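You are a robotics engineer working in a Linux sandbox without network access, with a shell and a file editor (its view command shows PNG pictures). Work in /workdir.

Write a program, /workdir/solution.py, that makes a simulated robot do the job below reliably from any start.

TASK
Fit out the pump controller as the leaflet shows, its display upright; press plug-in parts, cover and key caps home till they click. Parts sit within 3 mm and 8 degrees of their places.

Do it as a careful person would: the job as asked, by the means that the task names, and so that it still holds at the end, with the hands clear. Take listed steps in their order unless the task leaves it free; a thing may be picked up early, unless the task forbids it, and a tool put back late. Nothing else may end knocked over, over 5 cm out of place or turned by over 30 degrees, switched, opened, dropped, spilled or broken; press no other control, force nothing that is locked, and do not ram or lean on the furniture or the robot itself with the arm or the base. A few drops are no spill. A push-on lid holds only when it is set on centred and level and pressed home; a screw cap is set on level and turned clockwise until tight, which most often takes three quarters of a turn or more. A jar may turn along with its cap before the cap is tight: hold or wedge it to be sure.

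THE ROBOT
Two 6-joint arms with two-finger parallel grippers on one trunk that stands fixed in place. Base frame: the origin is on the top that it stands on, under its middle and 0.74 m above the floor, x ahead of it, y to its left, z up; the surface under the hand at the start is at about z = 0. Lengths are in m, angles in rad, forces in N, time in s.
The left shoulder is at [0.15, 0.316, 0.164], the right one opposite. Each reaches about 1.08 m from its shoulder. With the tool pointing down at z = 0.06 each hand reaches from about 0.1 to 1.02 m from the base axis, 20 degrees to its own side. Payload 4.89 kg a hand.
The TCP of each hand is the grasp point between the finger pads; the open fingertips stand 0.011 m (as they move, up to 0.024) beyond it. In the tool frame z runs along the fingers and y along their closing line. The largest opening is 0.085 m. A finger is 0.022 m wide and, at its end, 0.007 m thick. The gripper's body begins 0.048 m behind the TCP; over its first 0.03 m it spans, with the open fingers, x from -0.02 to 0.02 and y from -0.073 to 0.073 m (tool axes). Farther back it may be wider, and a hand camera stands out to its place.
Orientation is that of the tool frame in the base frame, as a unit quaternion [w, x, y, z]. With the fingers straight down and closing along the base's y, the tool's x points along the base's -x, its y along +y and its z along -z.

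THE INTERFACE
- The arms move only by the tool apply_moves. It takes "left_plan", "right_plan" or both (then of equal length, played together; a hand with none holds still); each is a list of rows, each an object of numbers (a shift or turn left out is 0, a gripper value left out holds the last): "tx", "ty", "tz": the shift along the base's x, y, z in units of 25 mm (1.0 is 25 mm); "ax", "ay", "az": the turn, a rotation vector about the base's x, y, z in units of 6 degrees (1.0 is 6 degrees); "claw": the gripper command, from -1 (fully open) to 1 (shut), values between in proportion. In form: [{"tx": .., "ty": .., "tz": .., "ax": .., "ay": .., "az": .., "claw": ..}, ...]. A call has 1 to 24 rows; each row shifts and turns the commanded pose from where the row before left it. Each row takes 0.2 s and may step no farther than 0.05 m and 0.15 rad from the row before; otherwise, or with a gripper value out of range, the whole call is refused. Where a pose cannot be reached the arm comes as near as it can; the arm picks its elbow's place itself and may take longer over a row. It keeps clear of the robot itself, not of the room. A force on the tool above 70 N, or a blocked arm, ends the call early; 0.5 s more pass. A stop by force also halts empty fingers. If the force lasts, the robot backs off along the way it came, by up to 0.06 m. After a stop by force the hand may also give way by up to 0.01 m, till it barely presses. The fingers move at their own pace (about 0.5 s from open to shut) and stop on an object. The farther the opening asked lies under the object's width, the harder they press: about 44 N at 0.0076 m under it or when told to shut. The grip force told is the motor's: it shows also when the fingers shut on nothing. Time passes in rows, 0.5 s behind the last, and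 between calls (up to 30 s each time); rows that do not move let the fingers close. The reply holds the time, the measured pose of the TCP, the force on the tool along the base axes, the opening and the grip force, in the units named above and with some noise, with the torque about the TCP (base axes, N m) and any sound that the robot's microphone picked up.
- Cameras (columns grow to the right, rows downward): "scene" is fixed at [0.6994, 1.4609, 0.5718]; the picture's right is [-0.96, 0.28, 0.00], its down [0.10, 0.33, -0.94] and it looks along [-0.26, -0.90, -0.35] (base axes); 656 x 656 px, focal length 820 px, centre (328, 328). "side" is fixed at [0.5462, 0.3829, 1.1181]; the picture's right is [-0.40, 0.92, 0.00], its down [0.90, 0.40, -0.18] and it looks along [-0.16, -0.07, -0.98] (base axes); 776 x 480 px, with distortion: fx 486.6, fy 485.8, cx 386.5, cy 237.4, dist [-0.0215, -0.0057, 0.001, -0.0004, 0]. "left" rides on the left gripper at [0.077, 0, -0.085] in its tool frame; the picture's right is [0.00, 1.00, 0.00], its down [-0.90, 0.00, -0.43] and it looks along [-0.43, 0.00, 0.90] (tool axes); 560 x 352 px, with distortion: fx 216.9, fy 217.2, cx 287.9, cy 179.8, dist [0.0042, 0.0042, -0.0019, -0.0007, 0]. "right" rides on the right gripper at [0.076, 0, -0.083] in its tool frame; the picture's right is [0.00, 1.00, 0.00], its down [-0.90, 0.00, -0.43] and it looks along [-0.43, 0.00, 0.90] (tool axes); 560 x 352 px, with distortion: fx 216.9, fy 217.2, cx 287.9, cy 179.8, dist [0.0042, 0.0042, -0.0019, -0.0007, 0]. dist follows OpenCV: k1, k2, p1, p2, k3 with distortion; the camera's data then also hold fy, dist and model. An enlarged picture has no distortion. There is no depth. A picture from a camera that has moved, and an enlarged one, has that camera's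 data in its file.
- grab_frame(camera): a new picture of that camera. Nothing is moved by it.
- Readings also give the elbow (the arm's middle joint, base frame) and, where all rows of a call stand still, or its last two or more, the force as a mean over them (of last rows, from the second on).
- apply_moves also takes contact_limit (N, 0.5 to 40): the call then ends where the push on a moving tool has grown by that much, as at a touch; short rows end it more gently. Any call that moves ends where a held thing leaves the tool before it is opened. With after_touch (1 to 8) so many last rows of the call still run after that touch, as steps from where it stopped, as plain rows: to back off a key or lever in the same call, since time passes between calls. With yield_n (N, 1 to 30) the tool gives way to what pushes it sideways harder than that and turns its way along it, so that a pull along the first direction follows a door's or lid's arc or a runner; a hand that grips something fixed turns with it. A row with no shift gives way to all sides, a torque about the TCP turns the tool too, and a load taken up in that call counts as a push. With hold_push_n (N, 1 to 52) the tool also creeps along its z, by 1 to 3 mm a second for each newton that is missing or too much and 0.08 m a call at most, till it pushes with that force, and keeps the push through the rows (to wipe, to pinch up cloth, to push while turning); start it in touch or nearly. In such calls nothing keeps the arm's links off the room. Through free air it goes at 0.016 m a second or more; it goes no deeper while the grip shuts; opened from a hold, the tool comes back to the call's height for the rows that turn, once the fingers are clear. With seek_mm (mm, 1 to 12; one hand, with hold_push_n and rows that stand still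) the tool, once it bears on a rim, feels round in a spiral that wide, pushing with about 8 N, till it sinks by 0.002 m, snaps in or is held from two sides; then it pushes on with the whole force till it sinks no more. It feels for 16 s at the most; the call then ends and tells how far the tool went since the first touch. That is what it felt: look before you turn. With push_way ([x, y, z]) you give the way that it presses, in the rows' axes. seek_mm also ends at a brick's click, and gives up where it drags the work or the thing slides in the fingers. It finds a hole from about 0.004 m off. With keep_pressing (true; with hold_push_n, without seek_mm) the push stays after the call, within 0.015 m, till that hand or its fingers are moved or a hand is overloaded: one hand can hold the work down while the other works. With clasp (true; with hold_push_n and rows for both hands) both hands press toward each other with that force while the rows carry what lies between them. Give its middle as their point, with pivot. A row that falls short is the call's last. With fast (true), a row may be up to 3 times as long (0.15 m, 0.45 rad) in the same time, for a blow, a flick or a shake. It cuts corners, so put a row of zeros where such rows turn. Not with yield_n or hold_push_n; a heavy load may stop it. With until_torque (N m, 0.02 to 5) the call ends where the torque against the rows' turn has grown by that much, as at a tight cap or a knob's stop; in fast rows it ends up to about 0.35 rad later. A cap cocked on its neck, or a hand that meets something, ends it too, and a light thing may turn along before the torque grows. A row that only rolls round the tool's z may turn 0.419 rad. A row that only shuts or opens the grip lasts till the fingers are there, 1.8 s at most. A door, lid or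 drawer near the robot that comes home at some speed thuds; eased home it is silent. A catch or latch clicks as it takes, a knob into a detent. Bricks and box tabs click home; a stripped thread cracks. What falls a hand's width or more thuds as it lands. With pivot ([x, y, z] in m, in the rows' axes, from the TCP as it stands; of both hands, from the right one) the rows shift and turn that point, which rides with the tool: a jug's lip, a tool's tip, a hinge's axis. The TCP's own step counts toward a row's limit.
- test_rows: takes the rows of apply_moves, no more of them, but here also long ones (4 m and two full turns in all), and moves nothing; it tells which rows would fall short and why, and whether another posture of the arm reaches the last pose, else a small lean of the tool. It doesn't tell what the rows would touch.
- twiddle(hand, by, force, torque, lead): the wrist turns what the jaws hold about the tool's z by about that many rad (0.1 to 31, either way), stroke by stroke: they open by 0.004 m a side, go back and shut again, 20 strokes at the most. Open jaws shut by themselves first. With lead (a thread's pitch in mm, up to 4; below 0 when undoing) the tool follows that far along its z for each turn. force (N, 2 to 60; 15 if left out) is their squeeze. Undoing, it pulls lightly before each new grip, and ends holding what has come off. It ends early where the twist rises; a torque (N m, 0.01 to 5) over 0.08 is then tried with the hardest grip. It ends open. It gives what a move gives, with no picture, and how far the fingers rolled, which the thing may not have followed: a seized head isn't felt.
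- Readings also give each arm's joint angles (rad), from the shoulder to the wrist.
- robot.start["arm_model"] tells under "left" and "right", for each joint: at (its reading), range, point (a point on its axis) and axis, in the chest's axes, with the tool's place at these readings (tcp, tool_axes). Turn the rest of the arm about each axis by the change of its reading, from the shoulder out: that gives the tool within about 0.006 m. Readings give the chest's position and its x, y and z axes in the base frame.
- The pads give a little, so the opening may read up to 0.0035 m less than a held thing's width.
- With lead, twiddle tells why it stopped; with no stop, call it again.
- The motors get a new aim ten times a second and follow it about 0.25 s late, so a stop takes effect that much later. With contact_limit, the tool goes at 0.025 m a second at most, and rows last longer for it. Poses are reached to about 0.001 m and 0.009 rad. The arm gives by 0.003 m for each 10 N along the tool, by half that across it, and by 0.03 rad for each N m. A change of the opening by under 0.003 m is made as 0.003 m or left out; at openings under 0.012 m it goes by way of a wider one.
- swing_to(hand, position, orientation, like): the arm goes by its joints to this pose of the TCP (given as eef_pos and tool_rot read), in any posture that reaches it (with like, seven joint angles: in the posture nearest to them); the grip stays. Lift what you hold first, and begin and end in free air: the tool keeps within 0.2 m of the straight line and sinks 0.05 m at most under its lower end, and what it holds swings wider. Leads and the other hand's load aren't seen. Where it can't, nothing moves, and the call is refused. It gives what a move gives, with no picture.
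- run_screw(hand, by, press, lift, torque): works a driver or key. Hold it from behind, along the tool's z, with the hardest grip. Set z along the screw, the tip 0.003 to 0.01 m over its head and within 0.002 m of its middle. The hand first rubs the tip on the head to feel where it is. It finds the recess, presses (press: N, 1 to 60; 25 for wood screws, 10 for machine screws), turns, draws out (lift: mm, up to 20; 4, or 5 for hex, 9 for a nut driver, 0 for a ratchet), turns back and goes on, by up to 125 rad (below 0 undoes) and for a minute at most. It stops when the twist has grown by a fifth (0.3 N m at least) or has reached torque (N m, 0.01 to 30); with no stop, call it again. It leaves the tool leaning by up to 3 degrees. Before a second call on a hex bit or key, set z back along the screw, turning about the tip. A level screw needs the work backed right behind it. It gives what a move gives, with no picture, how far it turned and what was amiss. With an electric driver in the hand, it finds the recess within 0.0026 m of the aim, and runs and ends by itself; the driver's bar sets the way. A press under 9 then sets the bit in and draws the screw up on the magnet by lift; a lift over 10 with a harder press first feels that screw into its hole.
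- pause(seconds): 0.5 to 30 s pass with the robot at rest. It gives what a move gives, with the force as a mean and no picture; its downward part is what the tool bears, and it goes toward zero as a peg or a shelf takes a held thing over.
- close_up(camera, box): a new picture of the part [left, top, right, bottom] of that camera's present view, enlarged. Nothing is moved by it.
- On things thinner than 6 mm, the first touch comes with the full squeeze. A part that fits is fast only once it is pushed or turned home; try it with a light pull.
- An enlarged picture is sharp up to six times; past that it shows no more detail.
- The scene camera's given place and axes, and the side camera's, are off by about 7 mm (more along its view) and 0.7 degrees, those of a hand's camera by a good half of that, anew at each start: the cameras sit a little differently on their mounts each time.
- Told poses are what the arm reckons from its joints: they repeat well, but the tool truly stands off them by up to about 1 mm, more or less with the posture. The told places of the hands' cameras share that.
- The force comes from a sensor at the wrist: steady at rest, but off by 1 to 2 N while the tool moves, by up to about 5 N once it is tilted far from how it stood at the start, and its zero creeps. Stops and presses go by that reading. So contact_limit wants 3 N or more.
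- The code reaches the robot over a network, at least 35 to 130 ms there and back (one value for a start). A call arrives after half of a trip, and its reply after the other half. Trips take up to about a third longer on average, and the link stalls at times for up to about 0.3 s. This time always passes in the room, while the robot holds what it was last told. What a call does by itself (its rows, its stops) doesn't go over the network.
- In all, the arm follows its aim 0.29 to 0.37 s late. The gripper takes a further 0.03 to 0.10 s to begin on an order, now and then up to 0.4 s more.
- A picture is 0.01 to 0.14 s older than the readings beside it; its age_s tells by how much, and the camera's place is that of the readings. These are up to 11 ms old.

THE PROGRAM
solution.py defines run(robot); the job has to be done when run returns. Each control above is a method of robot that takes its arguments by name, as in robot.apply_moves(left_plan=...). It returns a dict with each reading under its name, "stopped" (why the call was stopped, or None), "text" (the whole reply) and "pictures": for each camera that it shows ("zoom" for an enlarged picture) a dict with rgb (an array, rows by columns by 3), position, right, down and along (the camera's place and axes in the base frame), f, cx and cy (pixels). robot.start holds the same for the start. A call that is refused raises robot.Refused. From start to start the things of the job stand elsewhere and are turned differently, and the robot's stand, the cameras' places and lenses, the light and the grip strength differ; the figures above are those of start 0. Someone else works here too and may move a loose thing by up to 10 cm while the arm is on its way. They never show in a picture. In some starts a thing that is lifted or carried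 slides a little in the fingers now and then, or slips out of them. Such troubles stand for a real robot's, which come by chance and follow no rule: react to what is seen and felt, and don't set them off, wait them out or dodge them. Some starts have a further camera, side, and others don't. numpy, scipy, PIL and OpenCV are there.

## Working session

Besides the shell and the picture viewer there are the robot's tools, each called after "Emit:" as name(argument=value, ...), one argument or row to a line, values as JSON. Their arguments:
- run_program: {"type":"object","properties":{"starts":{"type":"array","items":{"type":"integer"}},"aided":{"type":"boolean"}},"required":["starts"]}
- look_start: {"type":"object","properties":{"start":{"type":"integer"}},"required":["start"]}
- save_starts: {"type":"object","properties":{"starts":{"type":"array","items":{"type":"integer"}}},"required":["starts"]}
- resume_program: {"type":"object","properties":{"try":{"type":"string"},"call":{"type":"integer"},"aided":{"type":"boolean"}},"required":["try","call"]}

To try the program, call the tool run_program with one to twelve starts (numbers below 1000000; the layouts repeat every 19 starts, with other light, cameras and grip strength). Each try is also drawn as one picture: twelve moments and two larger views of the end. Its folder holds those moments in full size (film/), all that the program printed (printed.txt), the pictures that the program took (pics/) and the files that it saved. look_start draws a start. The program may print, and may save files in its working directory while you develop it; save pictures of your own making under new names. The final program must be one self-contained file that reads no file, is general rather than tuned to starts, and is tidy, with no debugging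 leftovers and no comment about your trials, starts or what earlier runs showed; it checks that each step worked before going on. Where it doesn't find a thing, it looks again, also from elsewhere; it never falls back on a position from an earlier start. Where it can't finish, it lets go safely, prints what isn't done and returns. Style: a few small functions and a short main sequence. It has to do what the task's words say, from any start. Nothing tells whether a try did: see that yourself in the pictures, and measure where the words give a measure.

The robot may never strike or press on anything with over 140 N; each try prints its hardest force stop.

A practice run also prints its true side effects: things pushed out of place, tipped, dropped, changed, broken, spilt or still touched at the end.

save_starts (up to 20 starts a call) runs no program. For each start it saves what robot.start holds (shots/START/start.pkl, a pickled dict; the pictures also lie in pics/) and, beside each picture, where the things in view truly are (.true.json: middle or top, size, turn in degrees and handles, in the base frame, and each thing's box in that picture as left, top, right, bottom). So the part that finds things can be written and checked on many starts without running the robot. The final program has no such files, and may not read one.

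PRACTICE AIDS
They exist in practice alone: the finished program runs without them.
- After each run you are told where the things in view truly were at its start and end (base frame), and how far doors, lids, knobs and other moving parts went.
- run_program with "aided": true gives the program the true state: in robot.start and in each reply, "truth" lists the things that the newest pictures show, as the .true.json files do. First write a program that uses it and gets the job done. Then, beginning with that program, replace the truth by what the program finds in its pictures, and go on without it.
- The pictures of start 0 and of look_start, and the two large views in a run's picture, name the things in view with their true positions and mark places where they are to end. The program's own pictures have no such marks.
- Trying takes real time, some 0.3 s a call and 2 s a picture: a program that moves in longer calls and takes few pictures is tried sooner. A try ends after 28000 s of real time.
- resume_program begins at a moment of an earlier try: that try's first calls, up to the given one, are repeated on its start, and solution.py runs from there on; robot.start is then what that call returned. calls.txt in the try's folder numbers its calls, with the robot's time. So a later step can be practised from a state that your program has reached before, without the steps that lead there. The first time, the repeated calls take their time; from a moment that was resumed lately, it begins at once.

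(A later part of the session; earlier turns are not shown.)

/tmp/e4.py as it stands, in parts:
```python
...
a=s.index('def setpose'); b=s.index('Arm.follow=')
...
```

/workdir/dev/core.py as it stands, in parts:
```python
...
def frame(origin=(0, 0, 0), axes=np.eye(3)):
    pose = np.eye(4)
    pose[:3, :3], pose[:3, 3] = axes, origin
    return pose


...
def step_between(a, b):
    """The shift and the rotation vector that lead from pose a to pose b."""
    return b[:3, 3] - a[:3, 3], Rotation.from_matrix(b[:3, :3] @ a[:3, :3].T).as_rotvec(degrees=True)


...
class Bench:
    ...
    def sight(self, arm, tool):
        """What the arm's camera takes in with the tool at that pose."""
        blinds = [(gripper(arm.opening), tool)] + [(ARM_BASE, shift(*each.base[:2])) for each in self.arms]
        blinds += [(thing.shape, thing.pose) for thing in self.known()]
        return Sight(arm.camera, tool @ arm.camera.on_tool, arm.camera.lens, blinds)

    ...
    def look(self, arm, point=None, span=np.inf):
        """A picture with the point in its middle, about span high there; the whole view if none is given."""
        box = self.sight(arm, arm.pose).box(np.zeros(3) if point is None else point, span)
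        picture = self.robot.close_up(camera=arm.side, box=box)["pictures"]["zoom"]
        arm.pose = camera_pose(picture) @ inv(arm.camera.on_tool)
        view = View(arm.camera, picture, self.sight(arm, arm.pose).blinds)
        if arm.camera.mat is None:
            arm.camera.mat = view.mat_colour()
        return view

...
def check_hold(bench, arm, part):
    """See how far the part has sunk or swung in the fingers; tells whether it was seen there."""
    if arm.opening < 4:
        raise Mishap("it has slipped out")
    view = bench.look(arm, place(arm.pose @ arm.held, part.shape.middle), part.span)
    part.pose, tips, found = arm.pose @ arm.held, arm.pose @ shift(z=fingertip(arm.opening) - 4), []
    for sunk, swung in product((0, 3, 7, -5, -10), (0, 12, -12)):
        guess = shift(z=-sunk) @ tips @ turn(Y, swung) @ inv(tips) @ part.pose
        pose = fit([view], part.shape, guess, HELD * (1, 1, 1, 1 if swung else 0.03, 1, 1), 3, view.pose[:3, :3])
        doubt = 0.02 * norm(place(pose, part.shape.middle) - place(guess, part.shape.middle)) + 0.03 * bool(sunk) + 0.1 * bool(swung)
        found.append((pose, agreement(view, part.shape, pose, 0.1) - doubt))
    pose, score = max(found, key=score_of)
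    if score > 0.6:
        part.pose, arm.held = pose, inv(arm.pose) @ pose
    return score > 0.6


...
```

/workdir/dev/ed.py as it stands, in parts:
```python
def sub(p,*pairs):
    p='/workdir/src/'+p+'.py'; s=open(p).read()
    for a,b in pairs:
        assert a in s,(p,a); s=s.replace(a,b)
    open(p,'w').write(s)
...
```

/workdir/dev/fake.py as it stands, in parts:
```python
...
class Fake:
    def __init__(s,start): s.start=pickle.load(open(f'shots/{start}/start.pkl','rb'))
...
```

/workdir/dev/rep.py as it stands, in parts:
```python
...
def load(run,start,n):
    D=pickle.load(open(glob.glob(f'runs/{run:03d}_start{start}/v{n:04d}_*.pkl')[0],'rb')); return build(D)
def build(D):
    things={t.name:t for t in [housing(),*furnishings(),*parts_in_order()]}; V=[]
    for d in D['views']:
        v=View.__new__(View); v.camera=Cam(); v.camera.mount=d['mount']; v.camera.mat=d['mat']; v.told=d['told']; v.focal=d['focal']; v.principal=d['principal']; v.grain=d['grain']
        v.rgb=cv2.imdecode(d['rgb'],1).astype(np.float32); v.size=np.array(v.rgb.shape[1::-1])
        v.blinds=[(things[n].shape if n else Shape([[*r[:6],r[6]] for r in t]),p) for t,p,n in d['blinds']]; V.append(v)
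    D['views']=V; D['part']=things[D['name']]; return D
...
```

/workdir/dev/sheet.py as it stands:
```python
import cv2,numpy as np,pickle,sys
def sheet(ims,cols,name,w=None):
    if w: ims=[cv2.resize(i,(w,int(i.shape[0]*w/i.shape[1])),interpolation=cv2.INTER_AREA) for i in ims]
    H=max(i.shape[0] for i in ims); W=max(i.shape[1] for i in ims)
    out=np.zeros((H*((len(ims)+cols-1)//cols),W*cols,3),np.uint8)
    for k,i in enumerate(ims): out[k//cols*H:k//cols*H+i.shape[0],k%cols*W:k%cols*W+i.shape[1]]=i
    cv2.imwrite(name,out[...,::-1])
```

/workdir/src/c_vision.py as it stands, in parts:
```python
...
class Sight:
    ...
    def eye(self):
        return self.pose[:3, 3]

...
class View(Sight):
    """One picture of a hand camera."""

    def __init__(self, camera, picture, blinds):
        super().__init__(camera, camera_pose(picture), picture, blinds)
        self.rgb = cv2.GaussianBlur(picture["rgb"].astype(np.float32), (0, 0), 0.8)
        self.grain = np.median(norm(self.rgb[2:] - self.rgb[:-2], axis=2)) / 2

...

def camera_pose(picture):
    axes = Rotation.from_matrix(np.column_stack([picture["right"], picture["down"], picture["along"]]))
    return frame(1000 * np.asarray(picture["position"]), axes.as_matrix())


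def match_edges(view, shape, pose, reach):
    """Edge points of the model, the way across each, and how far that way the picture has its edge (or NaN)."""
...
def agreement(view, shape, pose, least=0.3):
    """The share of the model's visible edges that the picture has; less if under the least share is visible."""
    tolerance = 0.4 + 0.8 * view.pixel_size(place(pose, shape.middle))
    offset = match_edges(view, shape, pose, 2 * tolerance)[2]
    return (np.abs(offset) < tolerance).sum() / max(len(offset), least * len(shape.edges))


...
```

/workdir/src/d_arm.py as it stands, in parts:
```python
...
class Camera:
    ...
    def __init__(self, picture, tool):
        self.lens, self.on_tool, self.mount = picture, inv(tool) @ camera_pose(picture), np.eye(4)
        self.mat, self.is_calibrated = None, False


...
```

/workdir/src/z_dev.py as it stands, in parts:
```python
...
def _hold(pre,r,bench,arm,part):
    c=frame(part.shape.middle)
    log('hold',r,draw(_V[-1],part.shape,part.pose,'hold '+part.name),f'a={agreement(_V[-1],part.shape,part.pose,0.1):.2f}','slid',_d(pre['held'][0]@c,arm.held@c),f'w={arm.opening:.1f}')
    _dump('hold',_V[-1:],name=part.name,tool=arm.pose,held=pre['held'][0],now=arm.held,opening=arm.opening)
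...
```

```bash
cd /workdir && cat src/z_dev.py src/z_survey.py build.py dev/h1.py dev/rep.py dev/lg.sh dev/show.py dev/ed.py; ls dev runs; ls runs/*014* 
```

```text
# ---- development hooks (not part of the final program)
import pickle as _pk, time as _time, traceback as _tb
_N=[0]; _T=[0]; _B=[None]; _CALLS=[0]
def log(*a):
    with open('log.txt','a') as f: print(f'[{_T[0]:.0f}|{_CALLS[0]}]',*a,file=f)
def _p(pose):
    if pose is None: return None
    up=pose[2,:3]; k=np.abs(up).argmax(); h=pose[:3,0] if k==2 else pose[:3,2]
    return f"({pose[0,3]:.1f},{pose[1,3]:.1f},{pose[2,3]:.1f}) {'+-'[int(up[k]<0)]}{'xyz'[k]} off={np.degrees(np.arccos(min(1,abs(up[k])))):.1f} yaw={np.degrees(np.arctan2(h[1],h[0])):.1f}"
def _d(a,b):
    m,s=step_between(a,b); return f"{m.round(1).tolist()} {s.round(1).tolist()}"
def draw(view,shape,pose,text):
    im=np.clip(view.rgb,0,255).astype(np.uint8).copy()
    if pose is not None:
        tol=0.4+0.8*view.pixel_size(place(pose,shape.middle)); pts,_,off=match_edges(view,shape,pose,2*tol)
        for (u,v),o in zip(view.pixels(pts),off): cv2.circle(im,(int(round(u)),int(round(v))),1,(255,0,255) if abs(o)<tol else (255,255,0),-1)
    _N[0]+=1; cv2.putText(im,f'{_N[0]} {text}',(4,20),0,0.6,(255,0,0),2); cv2.imwrite(f'd{_N[0]:04d}.jpg',im[...,::-1]); return f'#{_N[0]}'
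_V=[]
def _wrap(name,after,owner=None):
    f=getattr(owner,name) if owner else globals()[name]
    def g(*a,**k):
        pre=dict(t=_time.process_time(),held=[x.held for x in a if isinstance(x,Arm)],pose=[x.pose for x in a if isinstance(x,Part)],housing=_B[0] and _B[0].housing.pose,nv=len(_V))
        try: r=f(*a,**k)
        except Mishap as e:
            if not getattr(e,'told',0): e.told=1; log('MISHAP in',name,e)
            if name=='take': after(pre,None,*a,**k)
            raise
        after(pre,r,*a,**k); return r
    setattr(owner,name,g) if owner else globals().__setitem__(name,g)
def _look(pre,v,bench,arm,point=None,span=None):
    _B[0]=bench; _V.append(v)
    if len(_V)>8: _V[-9]=None
    if point is None: log('wide',draw(v,None,None,'wide'),arm.side,_p(arm.pose))
_wrap('look',_look,Bench)
def _dump(tag,views,**k):
    def one(v):
        return dict(rgb=cv2.imencode('.png',np.clip(v.rgb+.5,0,255).astype(np.uint8))[1],told=v.told,mount=v.camera.mount,mat=v.camera.mat,focal=v.focal,principal=v.principal,grain=v.grain,
                    blinds=[(np.column_stack([s.centres,s.halves,s.is_round]),p,next((t.name for t in _B[0].things if t.shape is s),None)) for s,p in v.blinds])
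    _pk.dump(dict(views=[one(v) for v in views],**k),open(f'v{_N[0]:04d}_{tag}.pkl','wb'))
_REC=[]
_wrap('recognise',lambda pre,r,view,thing,*a:_REC.append((r[1],thing,r[0])))
def _identify(pre,r,bench,arm,things,*a):
    R=sorted(_REC[-len(things):],key=lambda x:-x[0]); s,t,p=R[0]
    log('identify',draw(_V[-1],t.shape,p,f'{t.name} {s:.2f}'),'OK' if s>SURE else 'no',[(x[1].name,round(float(x[0]),2)) for x in R],_p(p),f"{_time.process_time()-pre['t']:.1f}s")
_wrap('identify',_identify)
def _locate(pre,r,bench,arm,part):
    V=[v for v in _V[pre['nv']:] if v]
    log('locate',part.name,arm.side,r,[draw(v,part.shape,part.pose,'locate '+part.name) for v in V],[round(float(likeness(v,part,part.pose)),2) for v in V],_p(part.pose),'moved',_d(pre['pose'][0],part.pose))
    _dump('locate',V,name=part.name,guess=pre['pose'][0],pose=part.pose)
_wrap('locate',_locate)
_wrap('calibrate',lambda pre,r,bench,arm:log('mount',arm.side,_d(np.eye(4),arm.camera.mount),'housing',_p(bench.housing.pose),[round(float(x[0]),2) for x in _REC[-8:]]))
def _take(pre,r,bench,arm,part,grip):
    if len(_V)>pre['nv']: log('take',part.name,arm.side,draw(_V[-1],part.shape,part.pose,'take '+part.name),f'a={agreement(_V[-1],part.shape,part.pose,0.15):.2f}','seen',_d(pre['pose'][0],part.pose),f'width {arm.opening:.1f}/{grip.width:.0f}/{grip.opening:.0f}','tool',_p(arm.pose),'held',None if arm.held is None else _d(inv(grip.hand),arm.held))
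_wrap('take',_take)
def _hold(pre,r,bench,arm,part):
    c=frame(part.shape.middle)
    log('hold',r,draw(_V[-1],part.shape,part.pose,'hold '+part.name),f'a={agreement(_V[-1],part.shape,part.pose,0.1):.2f}','slid',_d(pre['held'][0]@c,arm.held@c),f'w={arm.opening:.1f}')
    _dump('hold',_V[-1:],name=part.name,tool=arm.pose,held=pre['held'][0],now=arm.held,opening=arm.opening)
_wrap('check_hold',_hold)
_wrap('put_down',lambda pre,r,bench,arm,part,rest:log('put',part.name,_p(part.pose)))
_wrap('measure_housing',lambda pre,r,bench,arm:log('housing',draw(_V[-1],bench.landmark().shape,bench.landmark().pose,'housing'),_d(pre['housing'],bench.housing.pose)))
_wrap('standing_proud',lambda pre,r,bench,arm,part,seat:log('proud',draw(_V[-1],part.shape,part.pose,'seated '+part.name),r,f'a={agreement(_V[-1],part.shape,part.pose,0.1):.2f}',_dump('proud',_V[-1:],name=part.name,pose=part.pose,housing=bench.housing.pose) or ''))
for _n in ('seating_plan','carrying_plan'): _wrap(_n,lambda pre,r,bench,arm,part,_n=_n:log(_n,part.name,arm.side,r is not None,f"{_time.process_time()-pre['t']:.1f}s") if r is None or _time.process_time()-pre['t']>2 else None)
_R=[None]
_wrap('read',lambda pre,r,arm,reply:_R.__setitem__(0,reply),Arm)
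def _send(pre,r,arm,rows,**o):
    R=_R[0]; _T[0]=R['t']
    if r or R.get('heard') or 'hold_push_n' in o:
        rel=''
        if arm.held is not None and _B[0]: rel='part in housing '+_p(inv(_B[0].housing.pose)@arm.pose@arm.held)
        log('  send',o,'stopped:',r and r[30:75],'heard:',R.get('heard'),'F',R[arm.side+'_ft_force'],rel,[v for k,v in R.items() if 'went' in k or 'seek' in k])
_wrap('send',_send,Arm)
_wrap('accepts',lambda pre,r,arm,poses:r or log('REFUSED',arm.side,_p(poses[-1])),Arm)
class _Counting:
    def __init__(s,r): s._r=r
    def __getattr__(s,n):
        f=getattr(s._r,n)
        if n not in ('apply_moves','close_up','test_rows','pause'): return f
        def g(**k): _CALLS[0]+=1; return f(**k)
        return g
_wrap('persist',lambda pre,r,bench,part:(log('DONE',part.name,f'cpu {_time.process_time():.0f}'),_pk.dump(dict(poses={t.name:t.pose for t in bench.things},fitted=[p.name for p in bench.parts if p.is_fitted],cams=[(a.side,a.camera.mount,a.camera.mat,a.camera.is_calibrated) for a in bench.arms]),open(f'state{_CALLS[0]}.pkl','wb'))))
_wrap('survey',lambda pre,r,bench:(log('SURVEY missing',[t.name for t in bench.things if t.pose is None]),_pk.dump({t.name:t.pose for t in bench.things},open('poses.pkl','wb'))))
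_run=run
def run(robot):
    try: _run(_Counting(robot))
    except Exception: log(_tb.format_exc()); raise
    finally: print('end',_T[0],_CALLS[0],round(_time.process_time()))
def run(robot):
    bench=Bench(robot)
    try: survey(bench)
    finally:
        _pk.dump({t.name:t.pose for t in bench.things},open('poses.pkl','wb'))
        print('missing',[t.name for t in bench.things if t.pose is None],bench.arms[0].reply['t'],round(_time.process_time()))
import sys,glob,os
os.chdir(os.path.dirname(os.path.abspath(__file__)))
core=''.join(open(f).read() for f in sorted(glob.glob('src/[a-y]_*.py')))
open('dev/core.py','w').write(core)
open('solution.py','w').write(core+''.join('\n\n'+open(f'src/z_{a}.py').read() for a in sys.argv[1:]))
print(len(core.splitlines()),'lines')
from rep import *
class B:
    def look(s,*a): return s.v
class A: pass
run=int(sys.argv[1])
for s in sys.argv[2:]:
  cam=Bench(Fake(int(s)%19)).arms[0].camera
  for f in sorted(glob.glob(f'runs/{run:03d}_start{s}/v*_hold.pkl'))[:34]:
    D=build(pickle.load(open(f,'rb'))); b=B(); b.v=D['views'][0]; a=A(); a.pose=b.v.told@inv(cam.on_tool); a.held=D['held']; a.opening=D['opening']; p=D['part']
    b.v.blinds[0]=(b.v.blinds[0][0],a.pose)
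    t=time.time(); r=check_hold(b,a,p); c=frame(p.shape.middle); m,sp=step_between(D['held']@c,a.held@c)
    print(s,f[-13:-9],p.name[:12].ljust(12),r,m,sp,'down',-D['tool'][2,:3],round(agreement(b.v,p.shape,p.pose,0.1),2),round(time.time()-t,1))
# replay of dumped views
from fake import *
import glob
from sheet import sheet
class Cam: pass
def load(run,start,n):
    D=pickle.load(open(glob.glob(f'runs/{run:03d}_start{start}/v{n:04d}_*.pkl')[0],'rb')); return build(D)
def build(D):
    things={t.name:t for t in [housing(),*furnishings(),*parts_in_order()]}; V=[]
    for d in D['views']:
        v=View.__new__(View); v.camera=Cam(); v.camera.mount=d['mount']; v.camera.mat=d['mat']; v.told=d['told']; v.focal=d['focal']; v.principal=d['principal']; v.grain=d['grain']
        v.rgb=cv2.imdecode(d['rgb'],1).astype(np.float32); v.size=np.array(v.rgb.shape[1::-1])
        v.blinds=[(things[n].shape if n else Shape([[*r[:6],r[6]] for r in t]),p) for t,p,n in d['blinds']]; V.append(v)
    D['views']=V; D['part']=things[D['name']]; return D
def zoom(view,shape,poses,k=3,half=85,gain=1.0,text=''):
    c=view.pixels(place(poses[0],shape.middle)); x0,y0=np.clip((c-half).astype(int),0,view.size-2*half)
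    im=cv2.resize((255*np.clip(view.rgb[y0:y0+2*half,x0:x0+2*half]/255*gain,0,1)**0.7).astype(np.uint8),None,fx=k,fy=k,interpolation=cv2.INTER_CUBIC)
    for pose,col in zip(poses,[(255,0,255),(0,255,0),(255,255,0)]):
        pts=view.edges(shape,pose)[0]; pts=pts[view.shows(pts,shape)]
        for u,v in (view.pixels(pts)-[x0,y0]+.5)*k-.5: cv2.circle(im,(int(round(u)),int(round(v))),1,col,-1)
    cv2.putText(im,text,(4,20),0,0.6,(255,0,0),2); return im
#!/bin/bash
# lg.sh RUN START from to  : log without survey noise
grep -v -E 'identify.* no |^\S+ wide' runs/$(printf %03d $1)_start$2/log.txt | sed -n '/SURVEY/,$p' | sed -n "${3:-1},${4:-60}p" | cut -c1-${5:-230}
import sys,glob,cv2,os
sys.path.insert(0,os.path.dirname(__file__))
from sheet import sheet
# show.py RUN start:ids start:ids ... [cN]
ims=[]; cols=4
for arg in sys.argv[2:]:
    if arg[0]=='c': cols=int(arg[1:]); continue
    s,l=arg.split(':'); run=f'/workdir/runs/{int(sys.argv[1]):03d}_start{s}'; ids=[]
    for a in l.split(','):
        if '-' in a: x,y=map(int,a.split('-')); ids+=range(x,y+1)
        else: ids.append(int(a))
    ims+=[cv2.imread(f)[...,::-1] for i in ids for f in glob.glob(f'{run}/d{i:04d}.jpg')]
sheet(ims,cols,'/workdir/v/a.jpg',min(560,1500//cols))
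def sub(p,*pairs):
    p='/workdir/src/'+p+'.py'; s=open(p).read()
    for a,b in pairs:
        assert a in s,(p,a); s=s.replace(a,b)
    open(p,'w').write(s)
def between(p,a,b,new):
    p='/workdir/src/'+p+'.py'; s=open(p).read(); i=s.index(a); j=s.index(b,i) if b else len(s)
    open(p,'w').write(s[:i]+new+s[j:])
dev:
c1.pkl
c1.py
c10.py
c11.py
c12.py
c13.pkl
c13.py
c14.py
c15.py
c16.py
c17.py
c18.py
c19.py
c2.py
c3.py
c4.py
c5.pkl
c5.py
c6.py
c7.py
c7_0.pkl
c7_1.pkl
c7_14.pkl
c7_2.pkl
c7_3.pkl
c8.pkl
c8.py
c9.py
cmp.py
col.py
core.py
data.py
ed.py
fake.py
fit2.pkl
g1.py
g2.py
g3.py
g4.py
g5.py
g6.py
g7.py
g8.py
geo.py
h1.py
lg.sh
log5.pkl
log6.pkl
log7.pkl
maps.py
mosaic.py
p1.py
p2.py
p3.py
p4.py
plan.py
rep.py
sheet.py
show.py
t1.py
t2.py
t3.py
x0.py

runs:
002_start0
003_start0
004_start0
005_start0
006_start0
007_start0
008_start0
009_start0
009_start1
009_start13
009_start14
009_start2
009_start3
010_start0
010_start1
010_start14
010_start2
010_start3
011_start0
012_start0
013_start13
014_start0
014_start3
runs/014_start0:
calls.txt
d0001.jpg
d0002.jpg
d0003.jpg
d0004.jpg
d0005.jpg
d0006.jpg
d0007.jpg
d0008.jpg
d0009.jpg
d0010.jpg
d0011.jpg
d0012.jpg
d0013.jpg
d0014.jpg
d0015.jpg
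d0016.jpg
d0017.jpg
d0018.jpg
d0019.jpg
d0020.jpg
d0021.jpg
d0022.jpg
d0023.jpg
d0024.jpg
d0025.jpg
d0026.jpg
d0027.jpg
d0028.jpg
d0029.jpg
d0030.jpg
d0031.jpg
d0032.jpg
d0033.jpg
d0034.jpg
d0035.jpg
d0036.jpg
d0037.jpg
d0038.jpg
d0039.jpg
d0040.jpg
d0041.jpg
d0042.jpg
d0043.jpg
d0044.jpg
d0045.jpg
d0046.jpg
d0047.jpg
d0048.jpg
d0049.jpg
d0050.jpg
d0051.jpg
d0052.jpg
d0053.jpg
d0054.jpg
d0055.jpg
d0056.jpg
d0057.jpg
d0058.jpg
d0059.jpg
d0060.jpg
d0061.jpg
d0062.jpg
d0063.jpg
d0064.jpg
d0065.jpg
d0066.jpg
d0067.jpg
d0068.jpg
d0069.jpg
d0070.jpg
d0071.jpg
d0072.jpg
d0073.jpg
d0074.jpg
d0075.jpg
d0076.jpg
d0077.jpg
d0078.jpg
d0079.jpg
d0080.jpg
d0081.jpg
d0082.jpg
d0083.jpg
d0084.jpg
d0085.jpg
d0086.jpg
d0087.jpg
d0088.jpg
d0089.jpg
d0090.jpg
d0091.jpg
d0092.jpg
d0093.jpg
d0094.jpg
d0095.jpg
d0096.jpg
d0097.jpg
d0098.jpg
d0099.jpg
d0100.jpg
d0101.jpg
d0102.jpg
d0103.jpg
d0104.jpg
d0105.jpg
d0106.jpg
d0107.jpg
d0108.jpg
d0109.jpg
d0110.jpg
d0111.jpg
d0112.jpg
d0113.jpg
d0114.jpg
d0115.jpg
d0116.jpg
d0117.jpg
d0118.jpg
d0119.jpg
d0120.jpg
d0121.jpg
d0122.jpg
d0123.jpg
d0124.jpg
d0125.jpg
d0126.jpg
d0127.jpg
d0128.jpg
d0129.jpg
d0130.jpg
d0131.jpg
d0132.jpg
d0133.jpg
d0134.jpg
d0135.jpg
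d0136.jpg
d0137.jpg
d0138.jpg
d0139.jpg
d0140.jpg
d0141.jpg
d0142.jpg
d0143.jpg
d0144.jpg
d0145.jpg
d0146.jpg
d0147.jpg
d0148.jpg
d0149.jpg
d0150.jpg
d0151.jpg
d0152.jpg
d0153.jpg
d0154.jpg
d0155.jpg
d0156.jpg
d0157.jpg
d0158.jpg
d0159.jpg
d0160.jpg
d0161.jpg
d0162.jpg
d0163.jpg
d0164.jpg
d0165.jpg
d0166.jpg
d0167.jpg
d0168.jpg
d0169.jpg
d0170.jpg
d0171.jpg
d0172.jpg
d0173.jpg
d0174.jpg
d0175.jpg
d0176.jpg
d0177.jpg
d0178.jpg
d0179.jpg
d0180.jpg
d0181.jpg
d0182.jpg
d0183.jpg
d0184.jpg
d0185.jpg
d0186.jpg
d0187.jpg
d0188.jpg
d0189.jpg
d0190.jpg
d0191.jpg
d0192.jpg
d0193.jpg
d0194.jpg
film
film.png
log.txt
pics
poses.pkl
printed.txt
solution.py
state163.pkl
state274.pkl
state403.pkl
state514.pkl
state580.pkl
state645.pkl
state691.pkl
state737.pkl
v0034_locate.pkl
v0036_hold.pkl
v0038_hold.pkl
v0039_hold.pkl
v0040_hold.pkl
v0042_locate.pkl
v0044_hold.pkl
v0047_proud.pkl
v0049_locate.pkl
v0051_hold.pkl
v0054_locate.pkl
v0056_hold.pkl
v0058_locate.pkl
v0060_hold.pkl
v0063_proud.pkl
v0065_locate.pkl
v0067_hold.pkl
v0069_hold.pkl
v0071_hold.pkl
v0073_hold.pkl
v0075_locate.pkl
v0077_hold.pkl
v0079_hold.pkl
v0082_proud.pkl
v0084_locate.pkl
v0087_locate.pkl
v0091_locate.pkl
v0093_hold.pkl
v0095_hold.pkl
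v0096_hold.pkl
v0097_hold.pkl
v0099_locate.pkl
v0101_hold.pkl
v0104_proud.pkl
v0106_locate.pkl
v0108_hold.pkl
v0110_hold.pkl
v0112_hold.pkl
v0115_proud.pkl
v0117_locate.pkl
v0119_hold.pkl
v0121_hold.pkl
v0123_hold.pkl
v0126_proud.pkl
v0128_locate.pkl
v0130_hold.pkl
v0132_hold.pkl
v0135_proud.pkl
v0137_locate.pkl
v0139_hold.pkl
v0141_hold.pkl
v0144_proud.pkl
v0146_locate.pkl
v0148_hold.pkl
v0150_hold.pkl
v0152_hold.pkl
v0154_locate.pkl
v0156_hold.pkl
v0158_hold.pkl
v0160_locate.pkl
v0162_hold.pkl
v0164_hold.pkl
v0166_locate.pkl
v0168_hold.pkl
v0170_hold.pkl
v0172_locate.pkl
v0174_hold.pkl
v0176_hold.pkl
v0178_locate.pkl
v0180_hold.pkl
v0182_hold.pkl
v0184_locate.pkl
v0186_hold.pkl
v0188_hold.pkl
v0190_locate.pkl
v0192_hold.pkl
v0194_hold.pkl

runs/014_start3:
calls.txt
d0001.jpg
d0002.jpg
d0003.jpg
d0004.jpg
d0005.jpg
d0006.jpg
d0007.jpg
d0008.jpg
d0009.jpg
d0010.jpg
d0011.jpg
d0012.jpg
d0013.jpg
d0014.jpg
d0015.jpg
d0016.jpg
d0017.jpg
d0018.jpg
d0019.jpg
d0020.jpg
d0021.jpg
d0022.jpg
d0023.jpg
d0024.jpg
d0025.jpg
d0026.jpg
d0027.jpg
d0028.jpg
d0029.jpg
d0030.jpg
d0031.jpg
d0032.jpg
d0033.jpg
d0034.jpg
d0035.jpg
d0036.jpg
d0037.jpg
d0038.jpg
d0039.jpg
d0040.jpg
d0041.jpg
d0042.jpg
d0043.jpg
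d0044.jpg
d0045.jpg
d0046.jpg
d0047.jpg
d0048.jpg
d0049.jpg
d0050.jpg
d0051.jpg
d0052.jpg
d0053.jpg
d0054.jpg
d0055.jpg
d0056.jpg
d0057.jpg
d0058.jpg
d0059.jpg
d0060.jpg
d0061.jpg
d0062.jpg
d0063.jpg
d0064.jpg
d0065.jpg
d0066.jpg
d0067.jpg
d0068.jpg
d0069.jpg
d0070.jpg
d0071.jpg
d0072.jpg
d0073.jpg
d0074.jpg
d0075.jpg
d0076.jpg
d0077.jpg
d0078.jpg
d0079.jpg
d0080.jpg
d0081.jpg
d0082.jpg
d0083.jpg
d0084.jpg
d0085.jpg
d0086.jpg
d0087.jpg
d0088.jpg
d0089.jpg
d0090.jpg
d0091.jpg
d0092.jpg
d0093.jpg
d0094.jpg
d0095.jpg
d0096.jpg
d0097.jpg
d0098.jpg
d0099.jpg
d0100.jpg
d0101.jpg
d0102.jpg
d0103.jpg
d0104.jpg
d0105.jpg
d0106.jpg
d0107.jpg
d0108.jpg
d0109.jpg
d0110.jpg
d0111.jpg
d0112.jpg
d0113.jpg
d0114.jpg
d0115.jpg
d0116.jpg
d0117.jpg
d0118.jpg
d0119.jpg
d0120.jpg
d0121.jpg
d0122.jpg
d0123.jpg
d0124.jpg
d0125.jpg
d0126.jpg
d0127.jpg
d0128.jpg
d0129.jpg
d0130.jpg
d0131.jpg
d0132.jpg
d0133.jpg
d0134.jpg
d0135.jpg
d0136.jpg
d0137.jpg
d0138.jpg
d0139.jpg
d0140.jpg
d0141.jpg
d0142.jpg
d0143.jpg
d0144.jpg
d0145.jpg
d0146.jpg
d0147.jpg
d0148.jpg
d0149.jpg
d0150.jpg
d0151.jpg
d0152.jpg
d0153.jpg
d0154.jpg
d0155.jpg
d0156.jpg
d0157.jpg
d0158.jpg
d0159.jpg
d0160.jpg
d0161.jpg
film
film.png
log.txt
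pics
poses.pkl
printed.txt
solution.py
state176.pkl
state242.pkl
state289.pkl
state356.pkl
state405.pkl
state451.pkl
state498.pkl
state562.pkl
v0063_locate.pkl
v0065_hold.pkl
v0067_hold.pkl
v0070_proud.pkl
v0072_locate.pkl
v0074_hold.pkl
v0076_hold.pkl
v0078_hold.pkl
v0081_proud.pkl
v0083_locate.pkl
v0085_hold.pkl
v0087_hold.pkl
v0090_proud.pkl
v0092_locate.pkl
v0094_hold.pkl
v0096_hold.pkl
v0098_hold.pkl
v0101_proud.pkl
v0103_locate.pkl
v0105_hold.pkl
v0107_hold.pkl
v0110_proud.pkl
v0112_locate.pkl
v0114_hold.pkl
v0116_hold.pkl
v0119_proud.pkl
v0121_locate.pkl
v0123_hold.pkl
v0125_hold.pkl
v0128_proud.pkl
v0130_locate.pkl
v0132_hold.pkl
v0134_hold.pkl
v0136_hold.pkl
v0139_proud.pkl
v0141_locate.pkl
v0143_hold.pkl
v0145_hold.pkl
v0146_hold.pkl
v0147_hold.pkl
v0148_hold.pkl
v0149_hold.pkl
v0150_hold.pkl
v0151_hold.pkl
v0152_hold.pkl
v0153_hold.pkl
v0154_hold.pkl
v0155_hold.pkl
v0156_hold.pkl
v0157_hold.pkl
v0158_hold.pkl
v0159_hold.pkl
v0160_hold.pkl
v0161_hold.pkl
```

```bash
cd /workdir && python3 - <<'E'
import sys; sys.path.insert(0,'dev')
from ed import *
sub('c_vision',('''    def __init__(self, camera, picture, blinds):
        super().__init__(camera, camera_pose(picture), picture, blinds)
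''','''    def __init__(self, sight, picture):
        super().__init__(sight.camera, sight.told, picture, sight.blinds)
'''),('''def camera_pose(picture):
    axes = Rotation.from_matrix(np.column_stack([picture["right"], picture["down"], picture["along"]]))
    return frame(1000 * np.asarray(picture["position"]), axes.as_matrix())


''',''))
sub('d_arm',('''        self.lens, self.on_tool, self.mount = picture, inv(tool) @ camera_pose(picture), np.eye(4)
        self.mat, self.is_calibrated = None, False
''','''        axes = Rotation.from_matrix(np.column_stack([picture["right"], picture["down"], picture["along"]]))
        self.on_tool = inv(tool) @ frame(1000 * np.asarray(picture["position"]), axes.as_matrix())
        self.lens, self.mount, self.mat, self.is_calibrated = picture, np.eye(4), None, False
'''))
sub('e_bench',('''        box = self.sight(arm, arm.pose).box(np.zeros(3) if point is None else point, span)
        picture = self.robot.close_up(camera=arm.side, box=box)["pictures"]["zoom"]
        arm.pose = camera_pose(picture) @ inv(arm.camera.on_tool)
        view = View(arm.camera, picture, self.sight(arm, arm.pose).blinds)
''','''        sight = self.sight(arm, arm.pose)
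        box = sight.box(np.zeros(3) if point is None else point, span)
        view = View(sight, self.robot.close_up(camera=arm.side, box=box)["pictures"]["zoom"])
'''))
E
cat dev/fake.py; head -c 1500 runs/014_start0/calls.txt; ls runs/014_start0/pics | head -5; cat runs/014_start0/pics/$(ls runs/014_start0/pics | grep json | sed -n 30p)
```

```text
import sys,pickle,os,copy,time; sys.path.insert(0,'/workdir'); sys.path.insert(0,'/workdir/dev'); os.chdir('/workdir')
import core; from core import *
np.set_printoptions(precision=1,suppress=True,linewidth=200)
class Fake:
    def __init__(s,start): s.start=pickle.load(open(f'shots/{start}/start.pkl','rb'))
    def test_rows(s,**k): return {}
def setpose(arm,pose,opening=85): arm.pose=arm.aim=pose; arm.opening=opening
Arm.follow=lambda self,poses:setpose(self,poses[-1],self.opening)
Arm.grip=lambda self,o:setpose(self,self.pose,o)
def make(start,poses):
    b=Bench(Fake(start))
    for t in b.things: t.pose=poses.get(t.name)
    c=b.housing.centre(); b.arms.sort(key=lambda a:norm(a.base-c))
    for a in b.arms: setpose(a,a.stance(a.bearing(a.pose[:3,3]),360,400))
    make_way(b,b.arms[1],ring(c,350,12)); setpose(b.arms[0],lookouts(b.arms[0],c,100)[0]); return b
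def why(b,arm,tool,opening,but=None):
    return {getattr(o,'name','arm'):round(float(g),1) for o in b.obstacles(arm,but) for g in [arm.room([tool],opening,[o])[0]] if g<arm.room([tool],opening,[])[0]-1e-6 and g<5}, arm.room([tool],opening,[])[0].round(1)
1 1.3 s apply_moves
2 1.5 s test_rows
3 3.6 s apply_moves
4 5.0 s apply_moves
5 5.1 s test_rows
6 8.1 s apply_moves
7 8.2 s test_rows
8 9.8 s apply_moves
9 9.9 s close_up
10 10.1 s close_up
11 10.6 s close_up
12 11.4 s test_rows
13 13.1 s apply_moves
14 13.3 s test_rows
15 17.6 s apply_moves
16 17.7 s close_up
17 18.3 s test_rows
18 22.0 s apply_moves
19 22.1 s close_up
20 22.7 s test_rows
21 28.3 s apply_moves
22 29.9 s apply_moves
23 30.0 s close_up
24 30.5 s test_rows
25 36.0 s apply_moves
26 39.8 s apply_moves
27 39.9 s close_up
28 40.4 s test_rows
29 42.7 s apply_moves
30 42.8 s close_up
31 43.3 s test_rows
32 47.2 s apply_moves
33 47.4 s close_up
34 47.8 s test_rows
35 51.8 s apply_moves
36 51.9 s close_up
37 52.3 s test_rows
38 56.3 s apply_moves
39 56.4 s close_up
40 56.8 s close_up
41 56.9 s test_rows
42 59.5 s apply_moves
43 59.6 s close_up
44 59.8 s close_up
45 60.0 s close_up
46 60.2 s close_up
47 60.6 s close_up
48 60.9 s test_rows
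49 64.9 s apply_moves
50 65.0 s close_up
51 65.2 s close_up
52 65.6 s test_rows
53 69.6 s apply_moves
54 69.7 s close_up
55 69.9 s close_up
56 70.1 s test_rows
57 71.7 s apply_moves
58 71.8 s close_up
59 72.0 s close_up
60 72.4 s close_up
61 73.7 s close_up
62 75.0 s close_up
63 76.0 s close_up
64 77.5 s close_up
65 78.0 s close_up
66 78.4 s close_up
67 79.0 s close_up
68 79.7 s close_up
69 80.5 s close_up
70 81.1 s close_up
71 81.6 s test_rows
72 85.4 s apply_moves
73 85.5 s close_up
74 85.7 s close_up
75 86.2 s close_up
76 87.1 s clo000_left.json
000_left.png
000_right.json
000_right.png
000_scene.json
{"position": [0.3388, 0.1948, 0.3842], "right": [-0.5243, 0.8515, -0.0047], "down": [0.7686, 0.4757, 0.4277], "along": [0.3665, 0.2206, -0.9039], "f": 853.8, "cx": 506.3, "cy": 700.2, "age_s": 0.022}
```

```bash
cd /workdir && python3 build.py dev && cat > dev/h1.py <<'E'
from rep import *
class B:
    def look(s,*a): return s.v
class A: pass
run=int(sys.argv[1])
for s in sys.argv[2:]:
  R=[]
  for f in sorted(glob.glob(f'runs/{run:03d}_start{s}/v*_hold.pkl'))[:60]:
    D=build(pickle.load(open(f,'rb'))); b=B(); b.v=D['views'][0]; a=A(); a.pose=D['tool']; a.held=D['held']; a.opening=D['opening']; p=D['part']
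    if run<=14:
        rel=inv(a.pose)@b.v.told; R.append(Rotation.from_matrix(rel[:3,:3]).as_rotvec(degrees=True))
    t=time.time(); r=check_hold(b,a,p); c=frame(p.shape.middle); m,sp=step_between(D['held']@c,a.held@c)
    print(s,f[-13:-9],p.name[:12].ljust(12),r,m,sp,'down',-D['tool'][2,:3],round(agreement(b.v,p.shape,p.pose,0.1),2),round(time.time()-t,1))
  if R: print(np.std(R,0)*1000,'mdeg')
E
cd dev && OMP_NUM_THREADS=1 python3 h1.py 14 0 3
```

```text
1380 lines
0 0036 grey plug    True [-2.2  0.6  2.2] [0.  0.  0.4] down [-0.2  0.   1. ] 0.96 0.3
0 0038 grey plug    True [-2.6 -0.7  1.7] [-0.3 -0.  -0. ] down [-0.8 -0.   0.6] 0.98 0.2
0 0039 grey plug    True [-0.3  0.1 -0.2] [0.1 0.  0. ] down [-0.8  0.   0.6] 1.0 0.2
0 0040 grey plug    True [ 0.5 -0.   0.2] [ 0.1 -0.   0.1] down [-0.8 -0.   0.6] 0.98 0.2
0 0044 grey plug    True [-1.5 -0.8 -0.7] [-0.6  0.  -0.2] down [0. 0. 1.] 0.94 0.2
0 0051 orange plug  True [0.  0.7 0.1] [ 0.3 -0.  -0.1] down [-0.2  0.   1. ] 0.96 0.3
0 0056 orange plug  True [-1.2  0.3 -0.6] [0.2 0.  0. ] down [-0.8  0.   0.6] 1.0 0.3
0 0060 orange plug  True [-0.7 -0.7 -0.3] [-0.5  0.  -0.1] down [-0.  0.  1.] 0.98 0.2
0 0067 green plug   True [0.3 1.  0.2] [ 0.3  0.  -0. ] down [-0.2 -0.   1. ] 0.96 0.3
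0 0069 green plug   True [-0.   0.7  0. ] [0.1 0.  0.2] down [-0.2 -0.   1. ] 1.0 0.3
0 0071 green plug   True [0.  0.8 0. ] [0.1 0.  0.3] down [-0.2 -0.   1. ] 1.0 0.3
0 0073 green plug   True [-0.2  0.8 -0.1] [0.1 0.  0.2] down [-0.2  0.   1. ] 1.0 0.3
0 0077 green plug   True [-1.9 -0.7  1.9] [-0.2 -0.  -0. ] down [-0.8 -0.   0.6] 0.99 0.3
0 0079 green plug   False [0. 0. 0.] [0. 0. 0.] down [-0.  0.  1.] 0.52 0.2
0 0093 blue relay   True [-1.6 -0.9  2.1] [-0.6 -0.  -0.2] down [-0.8 -0.   0.6] 1.0 0.2
0 0095 blue relay   True [-0.9 -0.7 -0.1] [-0.7  1.1  0. ] down [-0.  0.  1.] 0.91 0.2
0 0096 blue relay   True [ 0.1 -0.2 -5. ] [-0.4  0.   0.1] down [-0.  0.  1.] 0.89 0.2
0 0097 blue relay   True [2.1 0.9 1. ] [-0.2 -0.   0.5] down [0. 0. 1.] 1.0 0.2
0 0101 blue relay   True [-0.4  0.7 -0.2] [0.5 0.  0. ] down [ 0. -0.  1.] 0.97 0.2
0 0108 flow module  True [-2.6  0.8  2. ] [0.2 0.  0.1] down [-0.2 -0.   1. ] 1.0 0.3
0 0110 flow module  True [-0.5 -0.6 -0.2] [-0.2  0.  -0.2] down [-0.8 -0.   0.6] 0.97 0.2
0 0112 flow module  True [-1.2 -0.  -0.6] [ 0.1  0.  -0. ] down [0. 0. 1.] 0.9 0.2
0 0119 black relay  True [-0.9  0.8 -0.4] [0.1 0.  0.1] down [-0.2 -0.   1. ] 0.93 0.3
0 0121 black relay  True [ 0.7 -0.5  0.3] [-0.1 -0.  -0.1] down [-0.8  0.   0.6] 0.98 0.3
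0 0123 black relay  True [0.1 0.6 0. ] [ 0.5 -0.   0.1] down [0. 0. 1.] 0.99 0.2
0 0130 yellow fuse  True [-2.1  0.5  1.9] [0.1 0.  0.3] down [-0.8  0.   0.6] 1.0 0.2
0 0132 yellow fuse  True [-0.9 -0.8 -0.4] [-0.5 -0.  -0.1] down [-0.  0.  1.] 1.0 0.2
0 0139 red fuse     True [0.  0.7 0.1] [-0.  -0.   0.2] down [ 0.7 -0.   0.7] 0.84 0.2
0 0141 red fuse     True [ 0.  -0.9  0. ] [-0.3 -0.  -0.1] down [-0.  0.  1.] 1.0 0.2
0 0148 capacitor    True [-0.2  0.4 -0.1] [ 0.1 -0.   0. ] down [-0.2  0.   1. ] 0.94 0.3
0 0150 capacitor    True [-0.5 -0.4 -0.3] [-0.3 -0.   0. ] down [-0. -0.  1.] 0.97 0.3
0 0152 capacitor    True [-1.1 -0.1 -0.6] [-0.3 -0.   0. ] down [0. 0. 1.] 0.94 0.3
0 0156 capacitor    True [-0.8 -0.1 -0.4] [ 0.2 -0.  -0. ] down [ 0. -0.  1.] 0.89 0.3
0 0158 capacitor    True [-1.  -0.2 -0.5] [-0.4 -0.   0. ] down [ 0. -0.  1.] 0.82 0.3
0 0162 capacitor    True [-0.8 -0.2 -0.4] [-0.1  0.  -0. ] down [-0. -0.  1.] 0.92 0.3
0 0164 capacitor    True [-1.5 -0.3 -0.8] [-0.6 -0.  -0. ] down [0. 0. 1.] 0.92 0.3
0 0168 capacitor    True [-0.4 -0.2 -0.2] [0.1 0.  0. ] down [ 0. -0.  1.] 0.92 0.3
0 0170 capacitor    True [-1.7 -0.3 -0.8] [-0.5 -0.   0. ] down [ 0. -0.  1.] 0.9 0.3
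0 0174 capacitor    True [-0.5 -0.5 -0.3] [-0.4  0.  -0. ] down [0. 0. 1.] 0.93 0.3
0 0176 capacitor    True [-0.6  0.1 -0.3] [ 0.1 -0.   0. ] down [-0.  0.  1.] 0.84 0.3
0 0180 capacitor    True [-0.6 -0.2 -0.3] [0.1 0.  0. ] down [0. 0. 1.] 0.95 0.3
0 0182 capacitor    True [-1.9 -0.3 -1. ] [-0.6  0.   0. ] down [0. 0. 1.] 0.94 0.3
0 0186 capacitor    True [-0.4 -0.4 -0.2] [-0.4 -0.   0. ] down [-0. -0.  1.] 0.85 0.3
0 0188 capacitor    True [ 0.2 -0.2 -4.9] [-0.4 -0.   0. ] down [ 0. -0.  1.] 0.93 0.3
0 0192 capacitor    True [-0.8 -0.4 -0.4] [-0.3  0.  -0. ] down [-0. -0.  1.] 0.93 0.3
0 0194 capacitor    True [-0.7 -0.1 -0.4] [-0.1 -0.   0. ] down [-0.  0.  1.] 0.84 0.3
[74.6 66.3 49.9] mdeg
3 0065 grey plug    True [-4.7  0.5  4.5] [ 0.2 -0.  -0. ] down [-0.8  0.   0.6] 1.0 0.2
3 0067 grey plug    True [-2.1 -0.5 -1. ] [-0.2  0.  -0.1] down [ 0. -0.  1.] 0.98 0.2
3 0074 orange plug  True [0.6 0.7 0.4] [ 0.3 -0.   0. ] down [-0.2  0.   1. ] 0.98 0.3
3 0076 orange plug  True [-0.8  0.8 -0.4] [ 0.3 -0.  -0.1] down [-0.8  0.   0.6] 1.0 0.3
3 0078 orange plug  True [-1.7 -0.1 -0.8] [ 0.1  0.  -0. ] down [0. 0. 1.] 0.94 0.2
3 0085 green plug   True [-1.7  0.4  2.1] [0.2 0.  0. ] down [-0.8  0.   0.6] 1.0 0.3
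3 0087 green plug   True [-2.1 -0.3  2. ] [-0.4  0.   0.1] down [-0.  0.  1.] 0.98 0.2
3 0094 blue relay   True [-0.   0.6  0. ] [ 0.3  0.  -0.3] down [-0.2 -0.   1. ] 0.97 0.3
3 0096 blue relay   True [-0.8  0.7 -0.4] [0.3 0.  0.2] down [-0.8  0.   0.6] 1.0 0.2
3 0098 blue relay   True [-1.8  0.1 -0.9] [-0.  0.  0.] down [-0. -0.  1.] 0.93 0.2
3 0105 flow module  True [-2.2  0.7  1.8] [ 0.3 -0.   0.1] down [-0.8  0.   0.6] 1.0 0.2
3 0107 flow module  True [-2.  -0.2 -1. ] [ 0.1  0.  -0.1] down [ 0. -0.  1.] 1.0 0.2
3 0114 black relay  True [-0.3  0.3 -0.8] [ 0.1 -5.  -0. ] down [ 0.7 -0.   0.7] 0.99 0.3
3 0116 black relay  True [-0.4 -0.5 -0.2] [-0.6  0.  -0.1] down [-0. -0.  1.] 0.87 0.2
3 0123 yellow fuse  True [-2.2  0.6  1.9] [0.3 0.  0.2] down [-0.8  0.   0.6] 1.0 0.2
3 0125 yellow fuse  True [-0.9 -0.7 -0.4] [-0.6 -0.  -0.1] down [ 0. -0.  1.] 1.0 0.2
3 0132 red fuse     True [-0.4  0.5 -0.1] [0.1 0.  0. ] down [-0.2  0.   1. ] 0.99 0.2
3 0134 red fuse     True [-0.7  0.3 -0.3] [ 0.1 -0.   0.1] down [-0.8  0.   0.6] 0.98 0.2
3 0136 red fuse     True [-0.6 -0.8 -0.3] [-0.7 -0.   0. ] down [0. 0. 1.] 1.0 0.2
3 0143 capacitor    True [-0.8 -0.2 -0.4] [-0.2  0.  -0. ] down [-0. -0.  1.] 0.98 0.3
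3 0145 capacitor    True [ -1.7  -0.2 -10.9] [ 0.1 -0.  -0. ] down [-0.  0.  1.] 0.91 0.3
3 0146 capacitor    True [ -1.6  -0.2 -10.7] [-0.4 -0.   0. ] down [-0.  0.  1.] 0.96 0.3
3 0147 capacitor    True [ -0.9   0.4 -10.4] [ 0.1 -0.   0. ] down [-0. -0.  1.] 0.96 0.3
3 0148 capacitor    True [ -0.8   0.5 -10.4] [ 0.1 -0.   0. ] down [-0. -0.  1.] 0.97 0.3
3 0149 capacitor    True [ -0.8   0.4 -10.4] [-0.1 -0.   0. ] down [-0. -0.  1.] 0.97 0.3
3 0150 capacitor    True [ -1.    0.5 -10.5] [ 0.1 -0.   0. ] down [-0. -0.  1.] 0.99 0.3
3 0151 capacitor    True [ -0.9   0.3 -10.4] [-0.1  0.  -0. ] down [0. 0. 1.] 0.97 0.3
3 0152 capacitor    True [ -1.    0.6 -10.5] [ 0.6 -0.   0. ] down [-0. -0.  1.] 0.92 0.3
3 0153 capacitor    True [ -0.8   0.6 -10.4] [ 0.3 -0.   0. ] down [ 0. -0.  1.] 0.97 0.3
3 0154 capacitor    True [ -0.7   0.6 -10.3] [ 0.1 -0.   0. ] down [-0. -0.  1.] 0.97 0.3
3 0155 capacitor    True [ -1.    0.6 -10.5] [ 0.2 -0.   0. ] down [-0. -0.  1.] 0.99 0.3
3 0156 capacitor    True [ -0.8   0.5 -10.4] [ 0.2 -0.   0. ] down [-0.  0.  1.] 0.99 0.3
3 0157 capacitor    True [ -0.8   0.6 -10.4] [ 0.2 -0.   0. ] down [-0. -0.  1.] 1.0 0.3
3 0158 capacitor    True [ -1.1   0.4 -10.5] [ 0. -0.  0.] down [-0.  0.  1.] 0.99 0.3
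3 0159 capacitor    True [ -0.9   0.7 -10.4] [ 0.5 -0.   0. ] down [-0. -0.  1.] 0.95 0.3
3 0160 capacitor    True [ -0.8   0.6 -10.4] [ 0.3 -0.   0. ] down [-0.  0.  1.] 0.99 0.3
3 0161 capacitor    True [ -0.7   0.6 -10.3] [ 0.2 -0.   0. ] down [-0. -0.  1.] 1.0 0.3
[54.6 37.9 47.8] mdeg
```

```bash
cd /workdir && python3 - <<'E'
import sys; sys.path.insert(0,'dev')
from ed import *
sub('f_job',('product((0, 3, 7, -5, -10), (0, 12, -12))','product((0, 5, -5, -10), (0, 12, -12))'),('0.03 * bool(sunk)','0.06 * bool(sunk)'))
E
cat > src/z_skip.py <<'E'
_persist=persist
def persist(bench,part):
    if bench.parts.index(part)>=8: _persist(bench,part)
E
python3 build.py dev skip
```

```text
1380 lines
```

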